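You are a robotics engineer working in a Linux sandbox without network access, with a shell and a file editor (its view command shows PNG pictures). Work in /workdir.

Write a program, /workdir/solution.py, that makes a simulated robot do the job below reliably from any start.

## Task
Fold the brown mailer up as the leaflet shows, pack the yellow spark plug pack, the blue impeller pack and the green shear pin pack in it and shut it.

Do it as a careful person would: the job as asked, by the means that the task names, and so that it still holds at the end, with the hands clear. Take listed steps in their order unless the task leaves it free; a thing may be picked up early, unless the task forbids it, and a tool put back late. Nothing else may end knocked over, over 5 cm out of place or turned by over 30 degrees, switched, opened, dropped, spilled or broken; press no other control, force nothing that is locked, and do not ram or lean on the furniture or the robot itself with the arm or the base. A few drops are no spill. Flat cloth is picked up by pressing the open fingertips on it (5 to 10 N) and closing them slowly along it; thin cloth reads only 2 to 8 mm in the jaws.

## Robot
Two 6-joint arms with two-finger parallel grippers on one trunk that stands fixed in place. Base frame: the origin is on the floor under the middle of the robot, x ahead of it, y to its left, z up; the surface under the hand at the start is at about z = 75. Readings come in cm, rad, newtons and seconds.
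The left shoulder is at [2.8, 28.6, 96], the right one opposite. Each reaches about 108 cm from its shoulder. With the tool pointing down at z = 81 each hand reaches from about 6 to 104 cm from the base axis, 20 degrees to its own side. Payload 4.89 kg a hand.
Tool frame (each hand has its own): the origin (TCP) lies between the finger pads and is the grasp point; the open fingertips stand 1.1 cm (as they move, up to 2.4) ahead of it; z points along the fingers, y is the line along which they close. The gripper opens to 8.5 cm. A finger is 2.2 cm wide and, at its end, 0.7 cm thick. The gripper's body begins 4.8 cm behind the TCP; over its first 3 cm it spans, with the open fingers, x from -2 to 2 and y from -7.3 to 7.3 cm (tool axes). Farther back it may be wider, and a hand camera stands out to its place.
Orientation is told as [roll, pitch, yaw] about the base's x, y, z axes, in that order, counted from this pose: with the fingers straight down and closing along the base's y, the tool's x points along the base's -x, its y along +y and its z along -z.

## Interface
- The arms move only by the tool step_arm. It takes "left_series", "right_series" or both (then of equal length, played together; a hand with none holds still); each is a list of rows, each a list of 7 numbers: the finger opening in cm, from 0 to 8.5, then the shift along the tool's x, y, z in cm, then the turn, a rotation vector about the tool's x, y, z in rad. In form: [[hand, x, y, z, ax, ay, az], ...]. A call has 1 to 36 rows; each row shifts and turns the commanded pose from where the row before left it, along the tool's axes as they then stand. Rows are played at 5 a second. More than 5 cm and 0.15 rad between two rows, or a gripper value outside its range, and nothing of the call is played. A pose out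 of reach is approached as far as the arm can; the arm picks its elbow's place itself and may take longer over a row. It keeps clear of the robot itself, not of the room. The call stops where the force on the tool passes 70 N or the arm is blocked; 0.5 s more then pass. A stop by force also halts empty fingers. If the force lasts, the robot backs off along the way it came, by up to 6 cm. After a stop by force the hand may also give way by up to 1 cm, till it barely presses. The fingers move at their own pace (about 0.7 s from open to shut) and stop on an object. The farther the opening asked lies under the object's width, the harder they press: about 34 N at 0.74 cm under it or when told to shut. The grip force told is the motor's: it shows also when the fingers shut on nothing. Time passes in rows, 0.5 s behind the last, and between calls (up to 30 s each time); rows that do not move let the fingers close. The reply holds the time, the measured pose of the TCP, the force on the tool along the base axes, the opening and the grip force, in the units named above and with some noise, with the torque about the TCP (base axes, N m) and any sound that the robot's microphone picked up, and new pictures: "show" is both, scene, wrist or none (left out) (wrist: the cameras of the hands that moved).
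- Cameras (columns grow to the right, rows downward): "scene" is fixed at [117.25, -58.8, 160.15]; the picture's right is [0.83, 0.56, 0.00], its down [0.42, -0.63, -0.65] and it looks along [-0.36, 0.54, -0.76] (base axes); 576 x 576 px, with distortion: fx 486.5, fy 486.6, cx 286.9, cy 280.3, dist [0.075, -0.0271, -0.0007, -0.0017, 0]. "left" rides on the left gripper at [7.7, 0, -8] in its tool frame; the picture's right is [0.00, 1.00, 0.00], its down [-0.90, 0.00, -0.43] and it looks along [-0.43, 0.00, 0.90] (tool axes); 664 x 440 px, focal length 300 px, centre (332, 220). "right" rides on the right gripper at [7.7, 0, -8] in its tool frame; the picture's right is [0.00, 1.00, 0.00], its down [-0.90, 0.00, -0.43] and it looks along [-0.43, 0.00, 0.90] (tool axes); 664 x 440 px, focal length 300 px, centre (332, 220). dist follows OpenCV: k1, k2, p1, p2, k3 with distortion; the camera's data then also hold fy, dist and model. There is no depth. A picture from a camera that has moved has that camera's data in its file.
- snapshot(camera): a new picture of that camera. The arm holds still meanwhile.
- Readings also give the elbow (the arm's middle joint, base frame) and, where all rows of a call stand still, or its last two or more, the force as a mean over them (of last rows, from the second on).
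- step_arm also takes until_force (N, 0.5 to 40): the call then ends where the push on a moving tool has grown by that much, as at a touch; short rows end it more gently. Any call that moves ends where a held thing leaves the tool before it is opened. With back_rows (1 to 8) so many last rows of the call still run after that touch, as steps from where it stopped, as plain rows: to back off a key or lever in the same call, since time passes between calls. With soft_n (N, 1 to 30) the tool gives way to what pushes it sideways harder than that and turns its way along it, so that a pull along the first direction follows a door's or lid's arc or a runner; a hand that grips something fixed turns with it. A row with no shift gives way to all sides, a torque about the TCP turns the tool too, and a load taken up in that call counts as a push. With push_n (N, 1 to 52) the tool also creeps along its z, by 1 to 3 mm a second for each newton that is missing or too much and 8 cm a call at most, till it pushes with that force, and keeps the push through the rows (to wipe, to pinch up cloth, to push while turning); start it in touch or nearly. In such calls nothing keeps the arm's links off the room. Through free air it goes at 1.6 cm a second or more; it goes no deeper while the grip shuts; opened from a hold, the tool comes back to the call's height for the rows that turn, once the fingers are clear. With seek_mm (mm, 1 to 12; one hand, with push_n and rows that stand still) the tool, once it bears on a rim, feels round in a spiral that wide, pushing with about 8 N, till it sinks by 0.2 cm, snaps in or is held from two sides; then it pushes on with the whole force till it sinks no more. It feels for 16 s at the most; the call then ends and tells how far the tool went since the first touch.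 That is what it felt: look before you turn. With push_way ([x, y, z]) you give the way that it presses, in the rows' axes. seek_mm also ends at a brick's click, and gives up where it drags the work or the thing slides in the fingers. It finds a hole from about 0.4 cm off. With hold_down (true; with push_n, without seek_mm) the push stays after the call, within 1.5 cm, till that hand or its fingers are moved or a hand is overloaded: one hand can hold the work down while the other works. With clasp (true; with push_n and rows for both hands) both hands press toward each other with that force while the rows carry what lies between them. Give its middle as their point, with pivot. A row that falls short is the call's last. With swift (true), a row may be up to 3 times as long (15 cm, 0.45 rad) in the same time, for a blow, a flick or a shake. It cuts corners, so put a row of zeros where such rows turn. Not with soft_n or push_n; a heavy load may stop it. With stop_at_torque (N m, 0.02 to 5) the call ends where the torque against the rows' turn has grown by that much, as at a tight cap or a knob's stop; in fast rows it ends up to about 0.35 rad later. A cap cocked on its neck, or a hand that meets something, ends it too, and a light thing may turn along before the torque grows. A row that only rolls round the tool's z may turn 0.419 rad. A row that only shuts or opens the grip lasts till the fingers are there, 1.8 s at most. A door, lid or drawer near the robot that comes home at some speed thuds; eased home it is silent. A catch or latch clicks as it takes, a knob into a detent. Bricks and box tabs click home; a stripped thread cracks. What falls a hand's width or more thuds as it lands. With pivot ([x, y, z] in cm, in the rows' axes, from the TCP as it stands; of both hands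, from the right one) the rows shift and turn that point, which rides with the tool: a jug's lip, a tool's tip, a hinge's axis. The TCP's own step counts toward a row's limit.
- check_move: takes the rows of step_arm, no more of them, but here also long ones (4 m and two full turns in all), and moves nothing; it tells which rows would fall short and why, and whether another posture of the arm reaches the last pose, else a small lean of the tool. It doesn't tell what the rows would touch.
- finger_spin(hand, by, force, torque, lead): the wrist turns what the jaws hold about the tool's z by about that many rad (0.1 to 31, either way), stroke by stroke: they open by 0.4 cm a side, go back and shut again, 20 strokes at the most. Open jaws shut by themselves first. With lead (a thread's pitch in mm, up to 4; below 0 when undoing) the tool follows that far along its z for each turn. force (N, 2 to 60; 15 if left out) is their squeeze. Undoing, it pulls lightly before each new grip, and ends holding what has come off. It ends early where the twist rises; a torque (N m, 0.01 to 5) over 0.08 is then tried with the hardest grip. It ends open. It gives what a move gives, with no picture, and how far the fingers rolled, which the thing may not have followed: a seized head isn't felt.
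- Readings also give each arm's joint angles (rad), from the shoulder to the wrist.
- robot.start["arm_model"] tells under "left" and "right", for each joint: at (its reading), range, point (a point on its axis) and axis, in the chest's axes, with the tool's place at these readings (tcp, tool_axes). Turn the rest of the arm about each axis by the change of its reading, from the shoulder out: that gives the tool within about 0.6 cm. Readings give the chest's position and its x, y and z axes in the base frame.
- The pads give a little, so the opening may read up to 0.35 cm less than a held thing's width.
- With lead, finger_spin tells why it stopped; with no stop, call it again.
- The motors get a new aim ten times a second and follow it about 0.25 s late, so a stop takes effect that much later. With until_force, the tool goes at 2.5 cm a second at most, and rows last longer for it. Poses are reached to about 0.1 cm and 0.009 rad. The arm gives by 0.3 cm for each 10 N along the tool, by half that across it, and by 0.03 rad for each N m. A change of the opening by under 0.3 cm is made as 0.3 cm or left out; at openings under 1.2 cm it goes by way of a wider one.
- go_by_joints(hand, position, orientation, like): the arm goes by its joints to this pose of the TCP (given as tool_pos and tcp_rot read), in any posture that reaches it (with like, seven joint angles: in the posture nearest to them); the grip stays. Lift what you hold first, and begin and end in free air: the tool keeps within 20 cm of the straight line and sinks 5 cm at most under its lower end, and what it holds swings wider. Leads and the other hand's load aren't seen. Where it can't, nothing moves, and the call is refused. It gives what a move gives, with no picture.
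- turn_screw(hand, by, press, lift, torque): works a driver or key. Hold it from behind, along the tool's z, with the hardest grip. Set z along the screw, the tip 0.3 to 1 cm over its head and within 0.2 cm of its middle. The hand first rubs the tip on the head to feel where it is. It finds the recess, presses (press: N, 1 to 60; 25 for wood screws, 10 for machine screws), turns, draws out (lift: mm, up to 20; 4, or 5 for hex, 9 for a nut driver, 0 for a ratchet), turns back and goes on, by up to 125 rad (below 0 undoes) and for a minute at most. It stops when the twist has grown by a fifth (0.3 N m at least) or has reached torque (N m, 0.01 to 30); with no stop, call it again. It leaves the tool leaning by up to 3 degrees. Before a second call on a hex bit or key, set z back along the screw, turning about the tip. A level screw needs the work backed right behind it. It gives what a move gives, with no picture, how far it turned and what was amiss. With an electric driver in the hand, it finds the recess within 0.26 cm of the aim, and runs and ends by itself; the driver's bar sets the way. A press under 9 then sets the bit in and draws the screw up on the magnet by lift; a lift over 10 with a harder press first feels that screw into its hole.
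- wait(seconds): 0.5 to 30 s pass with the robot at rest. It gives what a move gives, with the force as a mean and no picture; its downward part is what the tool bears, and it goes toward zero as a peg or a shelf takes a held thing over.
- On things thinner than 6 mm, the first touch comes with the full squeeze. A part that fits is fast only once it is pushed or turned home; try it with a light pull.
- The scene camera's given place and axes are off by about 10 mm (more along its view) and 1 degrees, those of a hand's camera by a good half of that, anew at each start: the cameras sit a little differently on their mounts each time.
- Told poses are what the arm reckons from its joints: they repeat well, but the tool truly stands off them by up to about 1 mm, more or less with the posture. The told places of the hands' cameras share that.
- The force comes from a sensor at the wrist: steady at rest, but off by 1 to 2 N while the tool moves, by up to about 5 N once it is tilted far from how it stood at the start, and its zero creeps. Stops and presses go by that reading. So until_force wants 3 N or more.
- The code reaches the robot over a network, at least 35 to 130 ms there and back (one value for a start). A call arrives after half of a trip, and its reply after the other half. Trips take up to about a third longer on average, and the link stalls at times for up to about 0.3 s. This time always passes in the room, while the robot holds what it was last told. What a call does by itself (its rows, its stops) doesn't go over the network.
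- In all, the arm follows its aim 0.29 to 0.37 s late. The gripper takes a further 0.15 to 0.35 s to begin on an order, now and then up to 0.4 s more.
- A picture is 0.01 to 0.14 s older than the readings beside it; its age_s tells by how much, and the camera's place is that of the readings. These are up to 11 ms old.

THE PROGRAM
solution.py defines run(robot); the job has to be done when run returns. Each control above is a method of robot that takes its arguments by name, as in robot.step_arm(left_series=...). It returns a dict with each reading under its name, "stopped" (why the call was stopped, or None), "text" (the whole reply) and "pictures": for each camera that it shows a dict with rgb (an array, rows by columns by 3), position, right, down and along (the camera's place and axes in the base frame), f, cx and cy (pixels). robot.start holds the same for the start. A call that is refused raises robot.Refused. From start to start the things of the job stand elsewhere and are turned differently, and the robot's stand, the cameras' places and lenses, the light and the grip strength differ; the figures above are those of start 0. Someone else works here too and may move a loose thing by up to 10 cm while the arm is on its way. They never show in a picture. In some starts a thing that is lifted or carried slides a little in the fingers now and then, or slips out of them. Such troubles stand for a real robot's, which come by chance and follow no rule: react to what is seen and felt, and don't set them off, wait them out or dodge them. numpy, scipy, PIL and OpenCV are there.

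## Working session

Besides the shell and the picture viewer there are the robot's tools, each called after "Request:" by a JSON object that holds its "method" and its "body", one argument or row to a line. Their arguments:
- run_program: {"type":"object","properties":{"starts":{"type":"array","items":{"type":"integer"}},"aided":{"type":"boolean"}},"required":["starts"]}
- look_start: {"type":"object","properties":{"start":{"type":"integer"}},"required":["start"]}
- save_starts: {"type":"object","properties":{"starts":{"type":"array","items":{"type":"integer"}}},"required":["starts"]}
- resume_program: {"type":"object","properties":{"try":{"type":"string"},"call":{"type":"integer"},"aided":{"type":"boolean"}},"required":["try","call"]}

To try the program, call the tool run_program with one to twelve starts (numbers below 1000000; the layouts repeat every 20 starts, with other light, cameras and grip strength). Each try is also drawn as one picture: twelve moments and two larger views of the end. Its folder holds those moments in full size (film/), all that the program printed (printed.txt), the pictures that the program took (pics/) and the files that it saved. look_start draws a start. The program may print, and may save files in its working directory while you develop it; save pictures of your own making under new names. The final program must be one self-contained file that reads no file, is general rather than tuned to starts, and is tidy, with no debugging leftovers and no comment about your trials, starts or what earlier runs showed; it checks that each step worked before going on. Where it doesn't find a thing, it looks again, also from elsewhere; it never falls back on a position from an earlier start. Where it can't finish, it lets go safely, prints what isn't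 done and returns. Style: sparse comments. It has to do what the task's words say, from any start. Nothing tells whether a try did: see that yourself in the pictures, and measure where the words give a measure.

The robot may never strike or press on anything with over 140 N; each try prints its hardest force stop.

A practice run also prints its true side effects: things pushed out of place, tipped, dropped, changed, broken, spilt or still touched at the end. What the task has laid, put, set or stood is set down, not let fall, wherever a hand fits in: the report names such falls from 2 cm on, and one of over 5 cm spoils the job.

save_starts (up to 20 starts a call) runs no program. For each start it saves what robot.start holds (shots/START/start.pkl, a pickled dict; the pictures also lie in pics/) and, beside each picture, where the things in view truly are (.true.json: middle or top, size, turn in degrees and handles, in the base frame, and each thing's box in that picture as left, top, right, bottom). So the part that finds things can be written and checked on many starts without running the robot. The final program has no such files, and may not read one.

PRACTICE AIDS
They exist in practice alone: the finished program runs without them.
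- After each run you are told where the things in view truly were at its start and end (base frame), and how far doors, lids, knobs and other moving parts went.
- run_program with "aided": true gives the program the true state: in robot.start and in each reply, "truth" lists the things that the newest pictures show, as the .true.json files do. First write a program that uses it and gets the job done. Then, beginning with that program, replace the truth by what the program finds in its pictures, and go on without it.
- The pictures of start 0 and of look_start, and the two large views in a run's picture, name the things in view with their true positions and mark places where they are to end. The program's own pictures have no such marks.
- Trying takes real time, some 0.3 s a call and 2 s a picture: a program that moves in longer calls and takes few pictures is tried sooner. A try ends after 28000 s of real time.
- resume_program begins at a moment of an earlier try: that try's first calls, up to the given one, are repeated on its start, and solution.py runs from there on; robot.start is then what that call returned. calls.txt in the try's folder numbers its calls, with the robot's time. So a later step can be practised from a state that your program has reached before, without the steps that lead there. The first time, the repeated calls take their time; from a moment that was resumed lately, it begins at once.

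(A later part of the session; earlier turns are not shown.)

View /workdir/runs/052_start19/film.png

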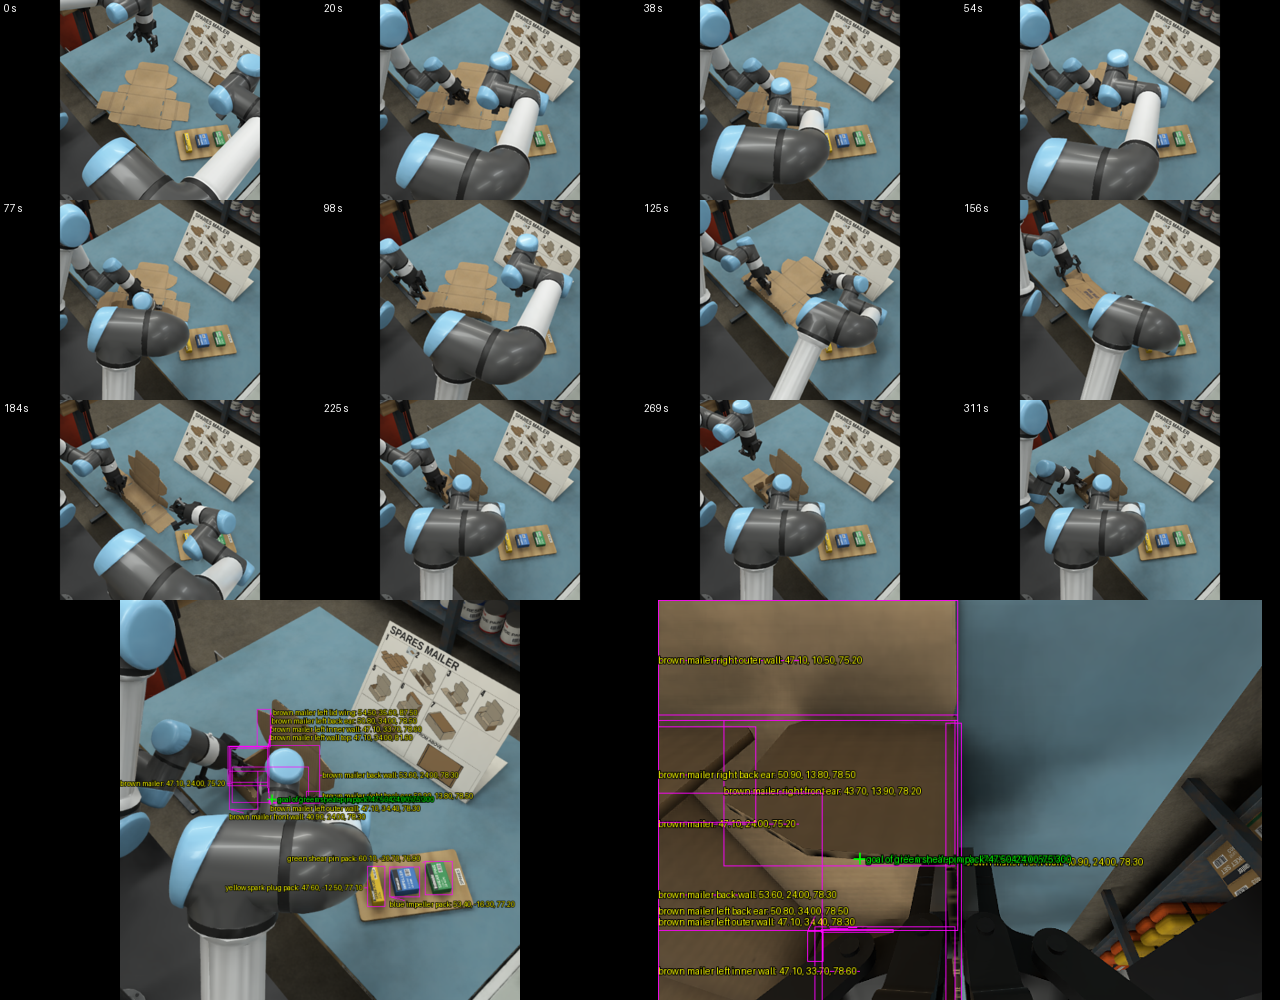

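```bash
cd /workdir && wc -l src/*.py dev/*.py && cat src/a_head.py src/c_arms.py
```

```text
    41 src/a_head.py
   270 src/b_see.py
   140 src/c_arms.py
   216 src/d_job.py
   206 src/e_fold.py
   240 src/f_shut.py
   103 dev/dbg.py
    34 dev/e1.py
    25 dev/e10.py
     5 dev/e11.py
    16 dev/e12.py
     7 dev/e13.py
     7 dev/e14.py
     6 dev/e15.py
     7 dev/e16.py
    24 dev/e17.py
     7 dev/e18.py
     7 dev/e19.py
    27 dev/e2.py
     8 dev/e20.py
    20 dev/e21.py
    12 dev/e22.py
     7 dev/e23.py
    11 dev/e24.py
    29 dev/e3.py
    30 dev/e4.py
    27 dev/e5.py
    39 dev/e6.py
    31 dev/e7.py
    26 dev/e8.py
    25 dev/e9.py
     6 dev/ed.py
    77 dev/lib0.py
    55 dev/lib1.py
   152 dev/lib2.py
    62 dev/lib3.py
   108 dev/mock.py
     1 dev/opt.py
     3 dev/res.py
    33 dev/rl.py
    11 dev/stats.py
    16 dev/t1.py
    20 dev/t2.py
    24 dev/t3.py
    15 dev/t4.py
    13 dev/t5.py
    14 dev/t6.py
    16 dev/t7.py
    13 dev/tip.py
    13 dev/top.py
    37 dev/vis.py
    35 dev/vt.py
  2377 total
"""Folds the mailer, packs the three spares packs in it and shuts it.

Units are cm, degrees and newtons. The mailer's frame has its origin on the table under the middle of the base,
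u to the right as seen from the front wall, v toward the lid and z up.
"""
import re
from functools import partial

import cv2
import numpy as np
from scipy.spatial.transform import Rotation

U, V, Z = np.eye(3)
TABLE = 75.0
CARD = 0.3
BOARD = 0.9
HAND = {1: 'right', -1: 'left'}


class Trouble(Exception):
    pass


def vec(*a):
    return np.array(a, float)


def unit(v):
    return np.asarray(v, float) / np.linalg.norm(v)


def rot(axis, deg):
    return cv2.Rodrigues(unit(axis) * np.radians(deg))[0]


def heading(deg):
    return vec(np.cos(np.radians(deg)), np.sin(np.radians(deg)), 0)


def wrap(deg, period=360):
    return (deg + period / 2) % period - period / 2


# ---------------------------------------------------------------- the arms

def tip_length(gap):
    """How far the fingertips stand ahead of the TCP at this opening."""
    return np.sqrt(5.75 ** 2 - (gap / 2 - 0.55) ** 2) - 3.3


def tip_extent(R, way):
    return 1.1 * abs(R[:, 0] @ way) + 0.7 * abs(R[:, 1] @ way)


def tool(camera=-90, lean_u=0, lean_v=0):
    """Tool axes: pointing down with the camera toward that heading, then the wrist leant toward u and v."""
    x = heading(camera)
    R = np.column_stack([x, np.cross(-Z, x), -Z])
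    lean = np.hypot(lean_u, lean_v)
    return rot((-lean_v, lean_u, 0), lean) @ R if lean > 1e-6 else R


def outward(k, lean=0):
    return tool(90 - 90 * k, lean * k)


def moved(pose, shift=(0, 0, 0), gap=None):
    return pose[0] + shift, pose[1], pose[2] if gap is None else gap


def trace(start, route, step, turn):
    """One pose (position, axes, opening) a row; a number in the route stands for so many rows at rest."""
    path = []
    for goal in route:
        if isinstance(goal, int):
            path += [start] * goal
            continue
        shift, spin = goal[0] - start[0], Rotation.from_matrix(start[1].T @ goal[1]).as_rotvec()
        n = int(np.ceil(max(np.linalg.norm(shift) / step, np.linalg.norm(spin) / turn, 1) - 1e-6))
        path += [(start[0] + shift * i / n, start[1] @ Rotation.from_rotvec(spin * i / n).as_matrix(), goal[2])
                 for i in range(1, n + 1)]
        start = goal
    return path


def rows(start, path):
    return [[float(np.clip(b[2], 0, 8.5)), *(a[1].T @ (b[0] - a[0])).tolist(),
             *Rotation.from_matrix(a[1].T @ b[1]).as_rotvec().tolist()] for a, b in zip([start] + path, path)]


def padded(paths):
    count = max(map(len, paths.values()))
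    return {k: path + path[-1:] * (count - len(path)) for k, path in paths.items()}, count


class Arms:
    """The hands are 1 (right) and -1 (left), like the sides of the mailer."""

    def __init__(self, robot):
        self.robot, self.reply, self.clicks = robot, robot.start, 0
        self.mounts = {camera: np.zeros(6) for camera in ('scene', 'left', 'right')}
        self.aim = {k: (*self.pose(k), self.gap(k)) for k in HAND}

    def pose(self, k):
        turn = Rotation.from_euler('xyz', self.reply[HAND[k] + '_tcp_rot']).as_matrix()
        return np.array(self.reply[HAND[k] + '_tool_pos'], float), turn @ np.diag([-1.0, 1, -1])

    def force(self, k):
        return np.array(self.reply[HAND[k] + '_contact_force'], float)

    def gap(self, k):
        return float(np.clip(self.reply[HAND[k] + '_finger_gap'], 0, 8.5))

    def note(self, reply):
        self.reply = reply
        self.clicks += sum(sounds.count('click') for sounds in re.findall('heard:.*', reply['text']))

    def sync(self, k):
        self.aim[k] = (*self.pose(k), self.aim[k][2])

    def move(self, routes, step=4.0, turn=0.14, carrying=False, **options):
        """Plays the hands' routes together. Returns whether that ended early, at a touch that was asked for."""
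        paths, count = padded({k: trace(self.aim[k], route, step, turn) for k, route in routes.items()})
        for first in range(0, count, 36):
            series = {HAND[k] + '_series': rows(self.aim[k], path[first:first + 36]) for k, path in paths.items()}
            self.note(self.robot.step_arm(**series, **options))
            stopped = self.reply['stopped'] or ''
            row = re.search(r'row (\d+)', stopped)
            last = min(first + (int(row[1]) if row else 36), count) - 1
            self.aim.update({k: path[last] for k, path in paths.items()})
            if stopped:
                for k in HAND:
                    self.sync(k)
                if 'as was asked' in stopped:
                    return True
                if 'held thing left' in stopped and not carrying:
                    return self.move({k: path[last:] for k, path in paths.items()}, step, turn, **options)
                raise Trouble(stopped)
            for k in paths:
                if f'{HAND[k]} hand out of reach' in self.reply['text'] and self.astray(k) > 0.6:
                    self.sync(k)
                    raise Trouble(f'the {HAND[k]} hand does not reach')
        for k in paths:
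            if np.linalg.norm(self.force(k)) < 3 and self.astray(k) > 0.3:
                self.sync(k)
        return False

    def astray(self, k):
        """How far the hand stands off its aim, beyond what the force on it accounts for."""
        (p, R), (q, Q, _) = self.pose(k), self.aim[k]
        turned = Rotation.from_matrix(R.T @ Q).magnitude()
        return max(np.linalg.norm(p - q), 12 * turned) - np.linalg.norm(self.force(k)) / 20

    def reaches(self, routes):
        series = {HAND[k] + '_series': rows(self.aim[k], path) for k, path in padded(routes)[0].items()}
        return 'fall short' not in self.robot.check_move(**series)['text']

    def go(self, k, *route, **options):
        return self.move({k: route}, **options)

    def set_gap(self, k, gap):
        self.go(k, moved(self.aim[k], gap=gap))
        return self.gap(k)

    def relax(self, k, gap):
        """Takes the load off the hand where it stands, and sets its opening."""
        self.go(k, (self.pose(k)[0], self.aim[k][1], gap))

    def drawn_back(self, k, by):
        return moved(self.aim[k], -by * self.aim[k][1][:, 2])

    def wait(self, seconds):
        self.note(self.robot.wait(seconds=seconds))

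    def view(self, camera):
        return View(camera, self.robot.snapshot(camera=camera)['pictures'][camera], self.mounts[camera])

    def overview(self):
        if self.reply is self.robot.start:
            return [View(camera, picture, self.mounts[camera]) for camera, picture in self.reply['pictures'].items()]
        return [self.view(camera) for camera in self.mounts]
```

```bash
cd /workdir && cat src/d_job.py src/e_fold.py
```

```text
# ---------------------------------------------------------------- finding and holding the mailer

FLAT = dict(x=65.0, y=0.0, yaw=-90.0, z=0.0, roll=0.0, **dict.fromkeys(Mailer.HINGES, 0.0))
GRID = np.stack(np.meshgrid(np.arange(0.0, 130), np.arange(-100.0, 100), [TABLE], indexing='ij'), -1)[:, :, 0]


def angles(hinge, low, high, step=6):
    return [{hinge: angle} for angle in range(low, high + 1, step)]


def hinged(origin, out, up, r, deg):
    """The point at r along a panel that has turned from out toward up, and the normal of its outer face."""
    c, s = np.cos(np.radians(deg)), np.sin(np.radians(deg))
    return origin + r * (out * c + up * s), out * s - up * c


def require(condition, trouble):
    if not condition:
        raise Trouble(trouble)


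class Bench:
    def __init__(self, robot):
        self.robot, self.arms = robot, Arms(robot)
        self.go, self.move = self.arms.go, self.arms.move
        self.state, self.doubts, self.packs = dict(FLAT), [], {}
        self.free = self.place = self.holder = self.picked = None

    @property
    def axes(self):
        return rot(Z, self.state['yaw'])

    def point(self, local):
        return vec(self.state['x'], self.state['y'], TABLE) + self.axes @ local

    def local(self, point):
        return (point - self.point((0, 0, 0))) @ self.axes

    def at(self, tips, R, gap=0.0, opening=None):
        """The pose with the middle of the fingertips, when they are gap apart, at that place in the mailer's frame."""
        return self.point(tips - R[:, 2] * tip_length(gap)), self.axes @ R, gap if opening is None else opening

    def touching(self, R, point, normal):
        tips = point + normal * (CARD / 2 + tip_extent(R, normal))
        return self.at(np.maximum(tips, (-np.inf, -np.inf, 0.15 + tip_extent(R, Z))), R)

    def parked(self, k):
        return self.at((26 * k, -4, 20), tool())

    def tips(self, k):
        p, R = self.arms.pose(k)
        return self.local(p + R[:, 2] * tip_length(self.arms.gap(k)))

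    def force(self, k):
        return self.arms.force(k) @ self.axes

    def survey(self):
        for x, y in (55, 22), (75, 22), (45, 45), (60, 30):
            if self.calibrate(self.arms.overview()):
                return
            self.move({k: [(vec(x, -k * y, TABLE + 32), tool(180), 0), 2] for k in HAND})
        raise Trouble('the flat mailer is not in sight')

    def calibrate(self, overview):
        """Finds the blank, and from three more views a hand how its camera really sits; maps table and packs."""
        spread = {'x': 3, 'y': 3, 'yaw': 8, **{(camera, i): 0.6 for camera in HAND.values() for i in range(6)}}
        rough, agree, share = find(overview, MAILER, FLAT, 54, 3, range(-180, 180, 10),
                                   {**spread, **{('scene', i): 1.2 for i in range(6)}})
        if agree < 120 or share < 0.75:
            return False
        self.state, views = {**FLAT, 'x': rough['x'], 'y': rough['y']}, []
        for u, v, z, turned, lean in (17, -3, 25, False, 0), (16, 4, 22, True, 0), (24, -2, 14, False, 45):
            self.move({k: [self.at((u * k, v, z), outward(k) if turned else tool(lean_u=lean * k)), 2] for k in HAND})
            views += [self.arms.view(camera) for camera in HAND.values()]
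        state = fit(views, MAILER, {**self.state, 'yaw': rough['yaw']}, spread)[0]
        if any(fit([view], MAILER, state, {'x': 0.01}, [3])[2] < 0.75 for view in views):
            return False
        for camera in HAND.values():
            self.arms.mounts[camera] += [state.pop((camera, i)) for i in range(6)]
        self.state = state
        views += [view for view in overview if view.camera != 'scene']
        free = morph(sum(sample(view.table, view.project(GRID, {})) for view in views) > 0, cv2.MORPH_OPEN, 3)
        blank = np.zeros(free.shape, np.uint8)
        for corners in MAILER.posed(MAILER.corners, state):
            cv2.fillConvexPoly(blank, cv2.convexHull(np.int32(np.round(corners - GRID[0, 0])[:, 1::-1])), 1)
        self.free = morph(free | morph(blank, cv2.MORPH_DILATE, 3), cv2.MORPH_CLOSE, 3)
        for pack in GREEN, YELLOW, BLUE:
            self.packs[pack] = self.spot(pack, views, {**state, 'z': BOARD}, 54)
        return True

    def spot(self, pack, views, near, reach):
        """The pack's pose within reach of near, on the board, the table or the mailer's base; None if not seen."""
        state = {'x': near['x'], 'y': near['y'], 'z': near['z'], 'yaw': 0}
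        spread = {'x': 1, 'y': 1, 'yaw': 15, 'z': 0.05}
        state = find(views, pack, state, reach, 1.5, range(0, 180, 30), spread)[0]
        place = vec(state['x'], state['y'], TABLE)
        cell = np.clip(np.round(place - GRID[0, 0])[:2].astype(int), 0, np.array(self.free.shape) - 1)
        level = CARD if np.all(abs(self.local(place)) < (10, 6, 1)) else 0 if self.free[tuple(cell)] else BOARD
        state, agree, share = fit(views, pack, {**state, 'z': level}, spread)
        return state if agree > 18 and share > 0.4 else None

    def room(self, areas, x, y, yaw):
        """The pose near this one in which these areas (u0, u1, v0, v1) of the mailer's frame lie on free table."""
        local = (GRID[:101, :101] - GRID[50, 50]) @ rot(Z, yaw)
        u, v = local[..., 0], local[..., 1]
        needed = np.any([(u >= u0) & (u <= u1) & (v >= v0) & (v <= v1) for u0, u1, v0, v1 in areas], 0)
        cost = cv2.filter2D(np.float32(~self.free), -1, np.float32(needed))
        cost += 0.4 * (GRID[..., 0] - x) ** 2 + abs(GRID[..., 1] - y)
        return (*GRID[np.unravel_index(cost.argmin(), cost.shape)][:2], yaw)

    def look(self, hands, doubts=()):
        """Fits the mailer to new pictures from these hands; each doubt lists the ways some hinges may stand."""
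        self.move({k: [1] for k in hands})
        views = [self.arms.view(HAND[k]) for k in hands]

        def refit(state):
            hinges = {hinge: 2 if abs(state[hinge]) > 5 else 1 for hinge in Mailer.HINGES}
            hinges.update({hinge: 4 for options in doubts for hinge in options[0]})
            return fit(views, MAILER, state, {'x': 0.8, 'y': 0.8, 'yaw': 3, **hinges})

        for displaced in False, True:
            state = self.state
            if displaced:
                yaws = state['yaw'] + np.arange(-40, 41, 8)
                state = find(views, MAILER, state, 14, 2, yaws, {'x': 1, 'y': 1, 'yaw': 4})[0]
            state, agree, share = refit(state)
            for _ in range(2 if doubts else 0):
                for options in doubts:
                    state = choose(views, state, options)
                state, agree, share = refit(state)
            if agree > 30 and share > 0.72:
                self.state = state
                return views
        raise Trouble('the mailer does not look as expected')

    def press(self, k, u, v, R, force, gap=0):
        """Holds the card down at (u, v) so that it bears on the hand with about that force."""
        height, force = CARD + 0.05 + 1.1 * abs(R[2, 0]), self.axes @ force
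        self.go(k, self.at((u, v, 9), R, gap), self.at((u, v, height + 0.9), R, gap),
                self.at((u, v, height + 0.1), R, gap), 2)
        zero = self.arms.force(k)
        self.go(k, moved(self.arms.aim[k], -force[2] / 30 * vec(0.15, 0, 1)), 2, step=0.35)
        self.go(k, moved(self.arms.aim[k], (self.arms.force(k) - zero - force) / 30), 2)
        require(self.arms.force(k)[2] - zero[2] > force[2] / 2, 'the card is not held down')

    def lift_off(self, k, by=10):
        self.go(k, (self.arms.pose(k)[0], *self.arms.aim[k][1:]), self.arms.drawn_back(k, by))

    def grip(self, k):
        """Takes the front wall from above; only then the other hand lets go of it."""
        if self.holder == k and self.arms.gap(k) > 0.15:
            return
        self.go(k, self.at((16 * k, -6.3, 14), outward(k, 20), 4))
        if self.holder != -k:
            self.look([k])
        self.go(k, self.at((6.8 * k, -6.3, 10), outward(k, 20), 4))
        self.clasp(k)
        if self.holder == -k:
            self.release()
            self.go(-k, self.at((-20 * k, -6, 14), tool(lean_u=-45 * k)))
        self.holder = k

    def clasp(self, k):
        self.go(k, self.at((4.5 * k, -6.15, 3), outward(k, 20), 4), 1, step=1.5)
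        require(0.15 < self.arms.set_gap(k, 0) < 0.7, 'the front wall is not in the fingers')
        self.state['front wall'] = 90

    def release(self):
        k, self.holder = self.holder, None
        self.arms.set_gap(k, 3.5)
        self.go(k, self.arms.drawn_back(k, 7))

    def slide(self, x, y, last):
        """Draws the mailer to that place by its front wall, and then turns it to that yaw."""
        p, R, _ = self.arms.aim[self.holder]
        p, R, route = self.local(p), self.axes.T @ R, []
        self.state.update(x=x, y=y)
        for yaw in np.linspace(self.state['yaw'], last, 2 + int(abs(self.state['yaw'] - last) / 10)):
            self.state['yaw'] = yaw
            route.append((self.point(p), self.axes @ R, 0))
        self.go(self.holder, *route, step=2, turn=0.08)

    def tilt(self, side, about, deg):
        """The holder rolls the mailer about a line that far off its middle, to raise this side; returns its pose."""
        options = [{'roll': side * t, 'z': about * np.sin(np.radians(t))} for t in np.linspace(0, deg, 7)]
        for _ in range(3):
            p, R, _ = level = self.arms.aim[self.holder]
            turn, pivot = rot(self.axes @ -V, side * deg), self.point(-U * side * about)
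            self.go(self.holder, (pivot + turn @ (p - pivot), turn @ R, 0), 2, step=1)
            if abs(choose([self.arms.view(HAND[side])], {**self.state, **options[-1]}, options)['roll']) > 0.7 * deg:
                return level
            self.lower(level, regrip=True)
            self.look([side])
        raise Trouble('the mailer slips in the fingers')

    def lower(self, level, regrip=False):
        if self.go(self.holder, level, step=1, until_force=10) or regrip:
            self.arms.set_gap(self.holder, 4)
            self.clasp(self.holder)

    def withdraw(self):
        """Sets down a held pack, unloads the card, and takes the hands clear; the holder goes last."""
        if self.picked and self.arms.gap(1) > self.arms.aim[1][2] + 0.3:
            above = [moved(pose, Z * (TABLE + 13 - pose[0][2])) for pose in (self.arms.aim[1], self.picked)]
            self.go(1, *above, moved(self.picked, Z * 4))
            self.go(1, moved(self.picked, -Z * 0.3), step=0.3, until_force=4)
        self.picked = None
        for k in sorted(HAND, key=lambda k: (k == self.holder, self.arms.force(k)[2] > 8)):
            self.arms.relax(k, min(self.arms.gap(k) + 2, 8.5) if self.arms.gap(k) > 0.15 else 0)
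            if self.tips(k)[2] < 19 or abs(self.tips(k)[0]) < 20:
                back = self.arms.drawn_back(k, 8)
                self.go(k, back, moved(back, Z * max(0, TABLE + 22 - back[0][2])), step=1.5)
        self.holder = None
        self.move({k: [self.parked(k)] for k in HAND})


# ---------------------------------------------------------------- folding
# A crease keeps about 0.6 of the bend at which it is held for some seconds, so loose panels are bent far past square.

class Folding(Bench):
    def arc(self, R, origin, out, r, first, last, step=8):
        return [self.touching(R, *hinged(origin, out, Z, r, deg))
                for deg in np.linspace(first, last, int(np.ceil(abs(last - first) / step)) + 1)]

    def front_wall(self):
        self.doubts = [angles('front wall', 0, 90)]
        R, side = tool(lean_v=-30), 1 if self.state['yaw'] > -100 else -1
        workers = [k for k in (side, -side) if self.arms.reaches({
            k: [self.at((4.5 * k, v, z), R) for v, z in ((-12, 10), (-15.5, 3), (-14.5, 0.7), (-3, 3))],
            -k: [self.at((2 * k, 2, z), tool(lean_u=-30 * k)) for z in (12, 1)]})]
        require(workers, 'the front wall is out of reach')
        k = workers[0]
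        leaning, watch = tool(lean_u=-30 * k), (10 * k, -12, 18)
        self.move({k: [self.at((18 * k, -12, 18), tool())], -k: [self.at((-2 * k, 2, 12), leaning)]})
        self.look([k, -k])
        self.press(-k, 2 * k, 2, leaning, (0, 5, 26))
        for force in 9.5, 11, 12.5, None:
            self.go(k, self.at(watch, tool()))
            self.look([k], self.doubts)
            if self.state['front wall'] > 9:
                break
            require(force, 'the front wall does not come off the table')
            self.prise(k, force)
        crease = vec(4.5 * k, -6.15, 0.15)
        self.go(k, self.at((4.5 * k, -15.5, 3), R), self.at((4.5 * k, -14.5, 0.7), R), 1,
                *self.arc(R, crease, -V, 5, 8, 150), step=3)
        self.arms.wait(8)
        self.go(k, *self.arc(R, crease, -V, 5, 150, 75, 12), self.at((4 * k, -12, 10), R), self.at(watch, tool()))
        self.state.update({'front wall': 85, 'left front ear': -8, 'right front ear': -8})
        self.look([k], self.doubts)
        require(self.state['front wall'] > 72, 'the front wall does not stand')
        self.lift_off(-k, 14)
        self.go(1, self.parked(1))

    def prise(self, k, force):
        """Presses a fingertip's side against the front wall's edge and lifts it by friction."""
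        start = vec(3 * k, -14.3, 0)
        self.go(k, self.at(start + Z * 8, tool()), self.at(start + Z * 0.8, tool()), 1, self.at(start + Z * 0.3, tool()), 1)
        zero = self.force(k)
        self.go(k, self.at(start - Z * 0.12, tool()), 2)
        height = self.tips(k)[2] + 0.06 if self.force(k)[2] - zero[2] > 1.5 else -0.08
        self.go(k, self.at(start + Z * height, tool()))
        advance = 0.8
        for _ in range(7):
            half = self.axes @ V * advance / 2
            self.go(k, moved(self.arms.aim[k], half), moved(self.arms.aim[k], 2 * half), 2)
            felt = zero[1] - self.force(k)[1]
            if felt > 0.85 * force:
                break
            advance = min(0.35, (force - felt) / 24)
        arm = vec(0, self.tips(k)[1] + 1.1 + 6.15, 0)
        self.go(k, *[moved(self.arms.aim[k], self.axes @ (rot(-U, deg) @ arm - arm)) for deg in range(3, 46, 3)],
                self.at((4 * k, -15, 5.5), tool()))

    def sweep(self, *keys, step=6):
        """Poses of the right finger behind the back panels.

        A key holds their angle, the distance from the crease, u, the finger's lean back and how far it reaches past.
        """
        poses = []
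        for a, b in zip(keys, keys[1:]):
            for deg, r, u, back, past in np.linspace(a, b, int(np.ceil(abs(b[0] - a[0]) / step)) + 1)[1:]:
                R = rot(-U, back) @ tool(lean_u=55)
                point, normal = hinged(vec(u, 6.15, 0.15), V, Z, r, deg)
                poses.append(self.touching(R, point + R[:, 2] * (0, past, past), normal))
        return poses

    def back_wall(self):
        self.doubts = [angles('back wall', 0, 90), angles('lid', -6, 24)]
        R = tool(lean_u=55)
        self.grip(-1)
        self.place = self.room([(-29, 29, -7, 12), (-17, 17, 12, 33), (17, 33, 20, 33)], 52, 18, -90)
        self.slide(*self.place)
        self.go(1, self.parked(1))
        self.look([1])
        level = self.tilt(1, 20, 9)
        self.go(1, self.at((16, 24, 10), R), self.at((11, 26.2, 5), R), self.at((10.7, 26.2, 0.8), R), 1,
                self.at((6, 26.2, 0.8), R), step=3)
        self.lower(level)
        self.release()

        # the crease is broken with the base held; for the full bend the holder makes way, to the left side flap
        self.press(-1, -4, -1.5, tool(lean_u=-30), (0, 0, 20))
        low, eased, high = (9, 19.8, 6, 0, 3.4), (24, 19.8, 6.2, 0, 3.2), (75, 19.5, 6.6, 10, 2.8)
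        self.go(1, *self.sweep(low, eased, high), 5, *self.sweep(high, low, eased), step=2.5)
        self.lift_off(-1)
        self.go(-1, self.at((-19.5, 0, 12), outward(-1, 25), 8.5))
        self.state.update({'front wall': 84, 'back wall': 28})
        self.look([-1], self.doubts)
        require(self.state['back wall'] > 18, 'the back wall does not lie on the finger')
        self.press(-1, -19.5, 0, outward(-1, 25), (0, 0, 25), 8.5)
        self.look([-1])

        def over(deg):
            return deg, 6.5, 8.2, 0, 0

        self.go(1, *self.sweep(eased, (55, 19.5, 6.4, 20, 3), (72, 19, 6.8, 38, 1), (73, 13, 7.5, 38, 0),
                               (76, 7.5, 8, 35, 0), (90, 6.5, 8.2, 22, 0), over(115), over(140)),
                *self.sweep(over(140), over(156), step=2), step=2.5)
        self.arms.wait(8)
        self.go(1, *self.sweep(over(156), over(115), (81, 7, 8.2, 28, 0)), self.at((19, 12, 9), rot(-U, 25) @ R),
                self.at((26, -2, 20), R))
        self.state.update({'back wall': 86, 'lid': 1, 'left back ear': -14, 'right back ear': -14})
        self.look([1], self.doubts)
        require(self.state['back wall'] > 74, 'the back wall does not stand')
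        self.lift_off(-1)

    def ears(self, k):
        names = {end: f'{HAND[k]} {name} ear' for end, name in ((-1, 'front'), (1, 'back'))}
        self.doubts = [angles(name, -12, 90, 17) for name in names.values()]
        self.grip(-k)
        self.slide(*self.place)
        self.look([k])
        for end, name in names.items():
            if self.state[name] < 72:
                self.ear(k, end)
                self.state[name] = 87
        self.go(k, self.at((17 * k, 0, 16), outward(k)))
        self.look([k], self.doubts)
        require(min(self.state[name] for name in names.values()) > 72, 'an ear is not folded in')

    def ear(self, k, end):
        R, first = rot(Z, -8 * k * end) @ tool(lean_u=55 * k), -52 if end > 0 else -40

        def at(deg, z):
            return self.touching(R, *hinged(vec(10 * k, 6.15 * end, z), U * k, -V * end, 4.9, deg))

        self.go(k, self.at((19 * k, 12 * end, 6), R), at(first, 3), 1,
                *[at(deg, np.interp(deg, (50, 152), (3, 1.7))) for deg in np.linspace(first + 12, 152, 17)], step=3)
        self.arms.wait(6)
        self.go(k, *[at(deg, np.interp(deg, (90, 152), (1, 1.7))) for deg in np.linspace(152, 78, 7)],
                self.at((15 * k, 0, 4), R), self.at((19 * k, 0, 6), R))

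    def side_wall(self, k):
        outer, top, inner = names = [f'{HAND[k]} {name}' for name in ('outer wall', 'wall top', 'inner wall')]
        locked = dict(zip(names, (90, 82, 97)))
        sprung = [(deg, 0, 0) for deg in range(0, 60, 10)] + [(50, 20, 30), (50, 45, 40), (50, 58, 22), (50, 38, 66)]
        self.doubts = [[locked] + [dict(zip(names, bends)) for bends in sprung]]
        out, R = U * k, tool(lean_u=45 * k)
        self.grip(-k)
        self.slide(*self.place)
        self.go(k, self.at((16 * k, -2, 18), tool()))
        self.look([k])
        if self.state[top] + self.state[inner] > 40:
            aside = moved(self.rolling(k, 64), self.axes @ out * 7)
            self.go(k, moved(aside, Z * 8), aside, *[self.rolling(k, deg) for deg in range(64, 89, 8)], step=2)
        else:
            self.go(k, self.at(out * 26 + Z * 12, R))
            about = 20 if self.state[f'{HAND[-k]} outer wall'] < 45 else 10.5
            level = self.state[outer] < 20 and self.tilt(k, about, np.degrees(6.6 / (about + 23.5)))
            self.go(k, self.at(out * 25.5 + Z * 1.9, R), 1, self.at(out * 21.5 + Z * 1.9, R), step=3)
            if level:
                self.lower(level)
            self.go(k, *self.arc(R, out * 10.33 + Z * 0.15, out, 10.2, 24, 88), 1)
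            self.state.update(zip(names, (85, 6, 5)))
            self.look([k], [[{outer: 0}, {outer: 85}]])
            require(self.state[outer] > 60, 'the side flap did not come up')
            self.go(k, *[self.rolling(k, deg) for deg in (6, 12, 18, 24, 24, *range(32, 89, 8))])
        self.go(k, *[self.rolling(k, deg) for deg in range(92, 153, 4)], 1)
        self.lock(k)
        self.go(k, self.at((14 * k, -2, 16), tool()))
        self.state.update({**locked, 'front wall': 90, 'back wall': 88})
        self.state.update({f'{HAND[k]} {name} ear': 90 for name in ('front', 'back')})
        self.look([k], self.doubts)
        require(self.state[outer] > 80, 'the side wall does not stand')

    def astride(self, k, inner, lean, gap=None):
        """The inner fingertip at that point and, unless a gap is given, the outer pad on the outer wall."""
        across = U * k * np.cos(np.radians(lean)) - Z * np.sin(np.radians(lean))
        if gap is None:
            gap = (10.5 + 3.7 * np.sin(np.radians(max(0, -lean))) - inner[0] * k) / (across[0] * k)
        return self.at(inner + across * gap / 2, tool(lean_u=lean * k), gap)

    def rolling(self, k, deg):
        """The pose that holds the outer wall upright and the inner wall bent over by deg."""
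        top, _ = hinged(vec(10.33 * k, 0, 6.45), Z, -U * k, 0.67, min(deg * 0.8, 90))
        point, normal = hinged(top, Z, -U * k, np.interp(deg, (90, 130, 152), (5.1, 5.2, 5.4)), deg)
        lean = np.interp(deg, (0, 60, 90, 120, 152), (45, 45, 35, 20, -8))
        inner = point + normal * (0.15 + 0.75 * max(0, np.cos(np.radians(deg + lean))))
        return self.astride(k, inner, lean, np.interp(deg, (0, 24, 72, 88), (0, 8.2, 8.2, 7.6)) if deg < 90 else None)

    def lock(self, k):
        """Squeezes the inner wall home, with the hand leant so that its palm can then press the tabs in."""
        def at(u, z, lean_u, gap):
            return self.at((u * k, 1.5, z), rot(V, lean_u * k) @ tool(lean_v=-35), 1, gap)

        clicks = self.arms.clicks + 2
        self.go(k, *[self.astride(k, vec(u * k, 0, 2), -8) for u in np.linspace(7.4, 8.9, 4)])
        for _ in range(4):
            self.go(k, at(9.9, 2.4, -4, 2), at(10, 1.9, -4, 2), at(10.1, 1.9, -4, 0), 3, at(10.4, 2, 0, 0), 4)
            if self.arms.gap(k) < 1:
                break
        require(0.7 < self.arms.gap(k) < 1.2, 'the inner wall is not down')
        for z in 0.8, 0.3, -0.1, -0.5:
            if self.arms.clicks < clicks and self.force(k)[2] < 52:
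                self.go(k, at(10.2, z, 0, 0), 2, step=0.25)
        self.arms.relax(k, 0)
        self.arms.set_gap(k, 2.5)
        self.go(k, at(10, 3, 0, 2.5), self.at((10 * k, 0, 10), tool(lean_v=-10), 2.5))
        require(self.arms.clicks >= clicks - 1, 'the tabs did not click')
```

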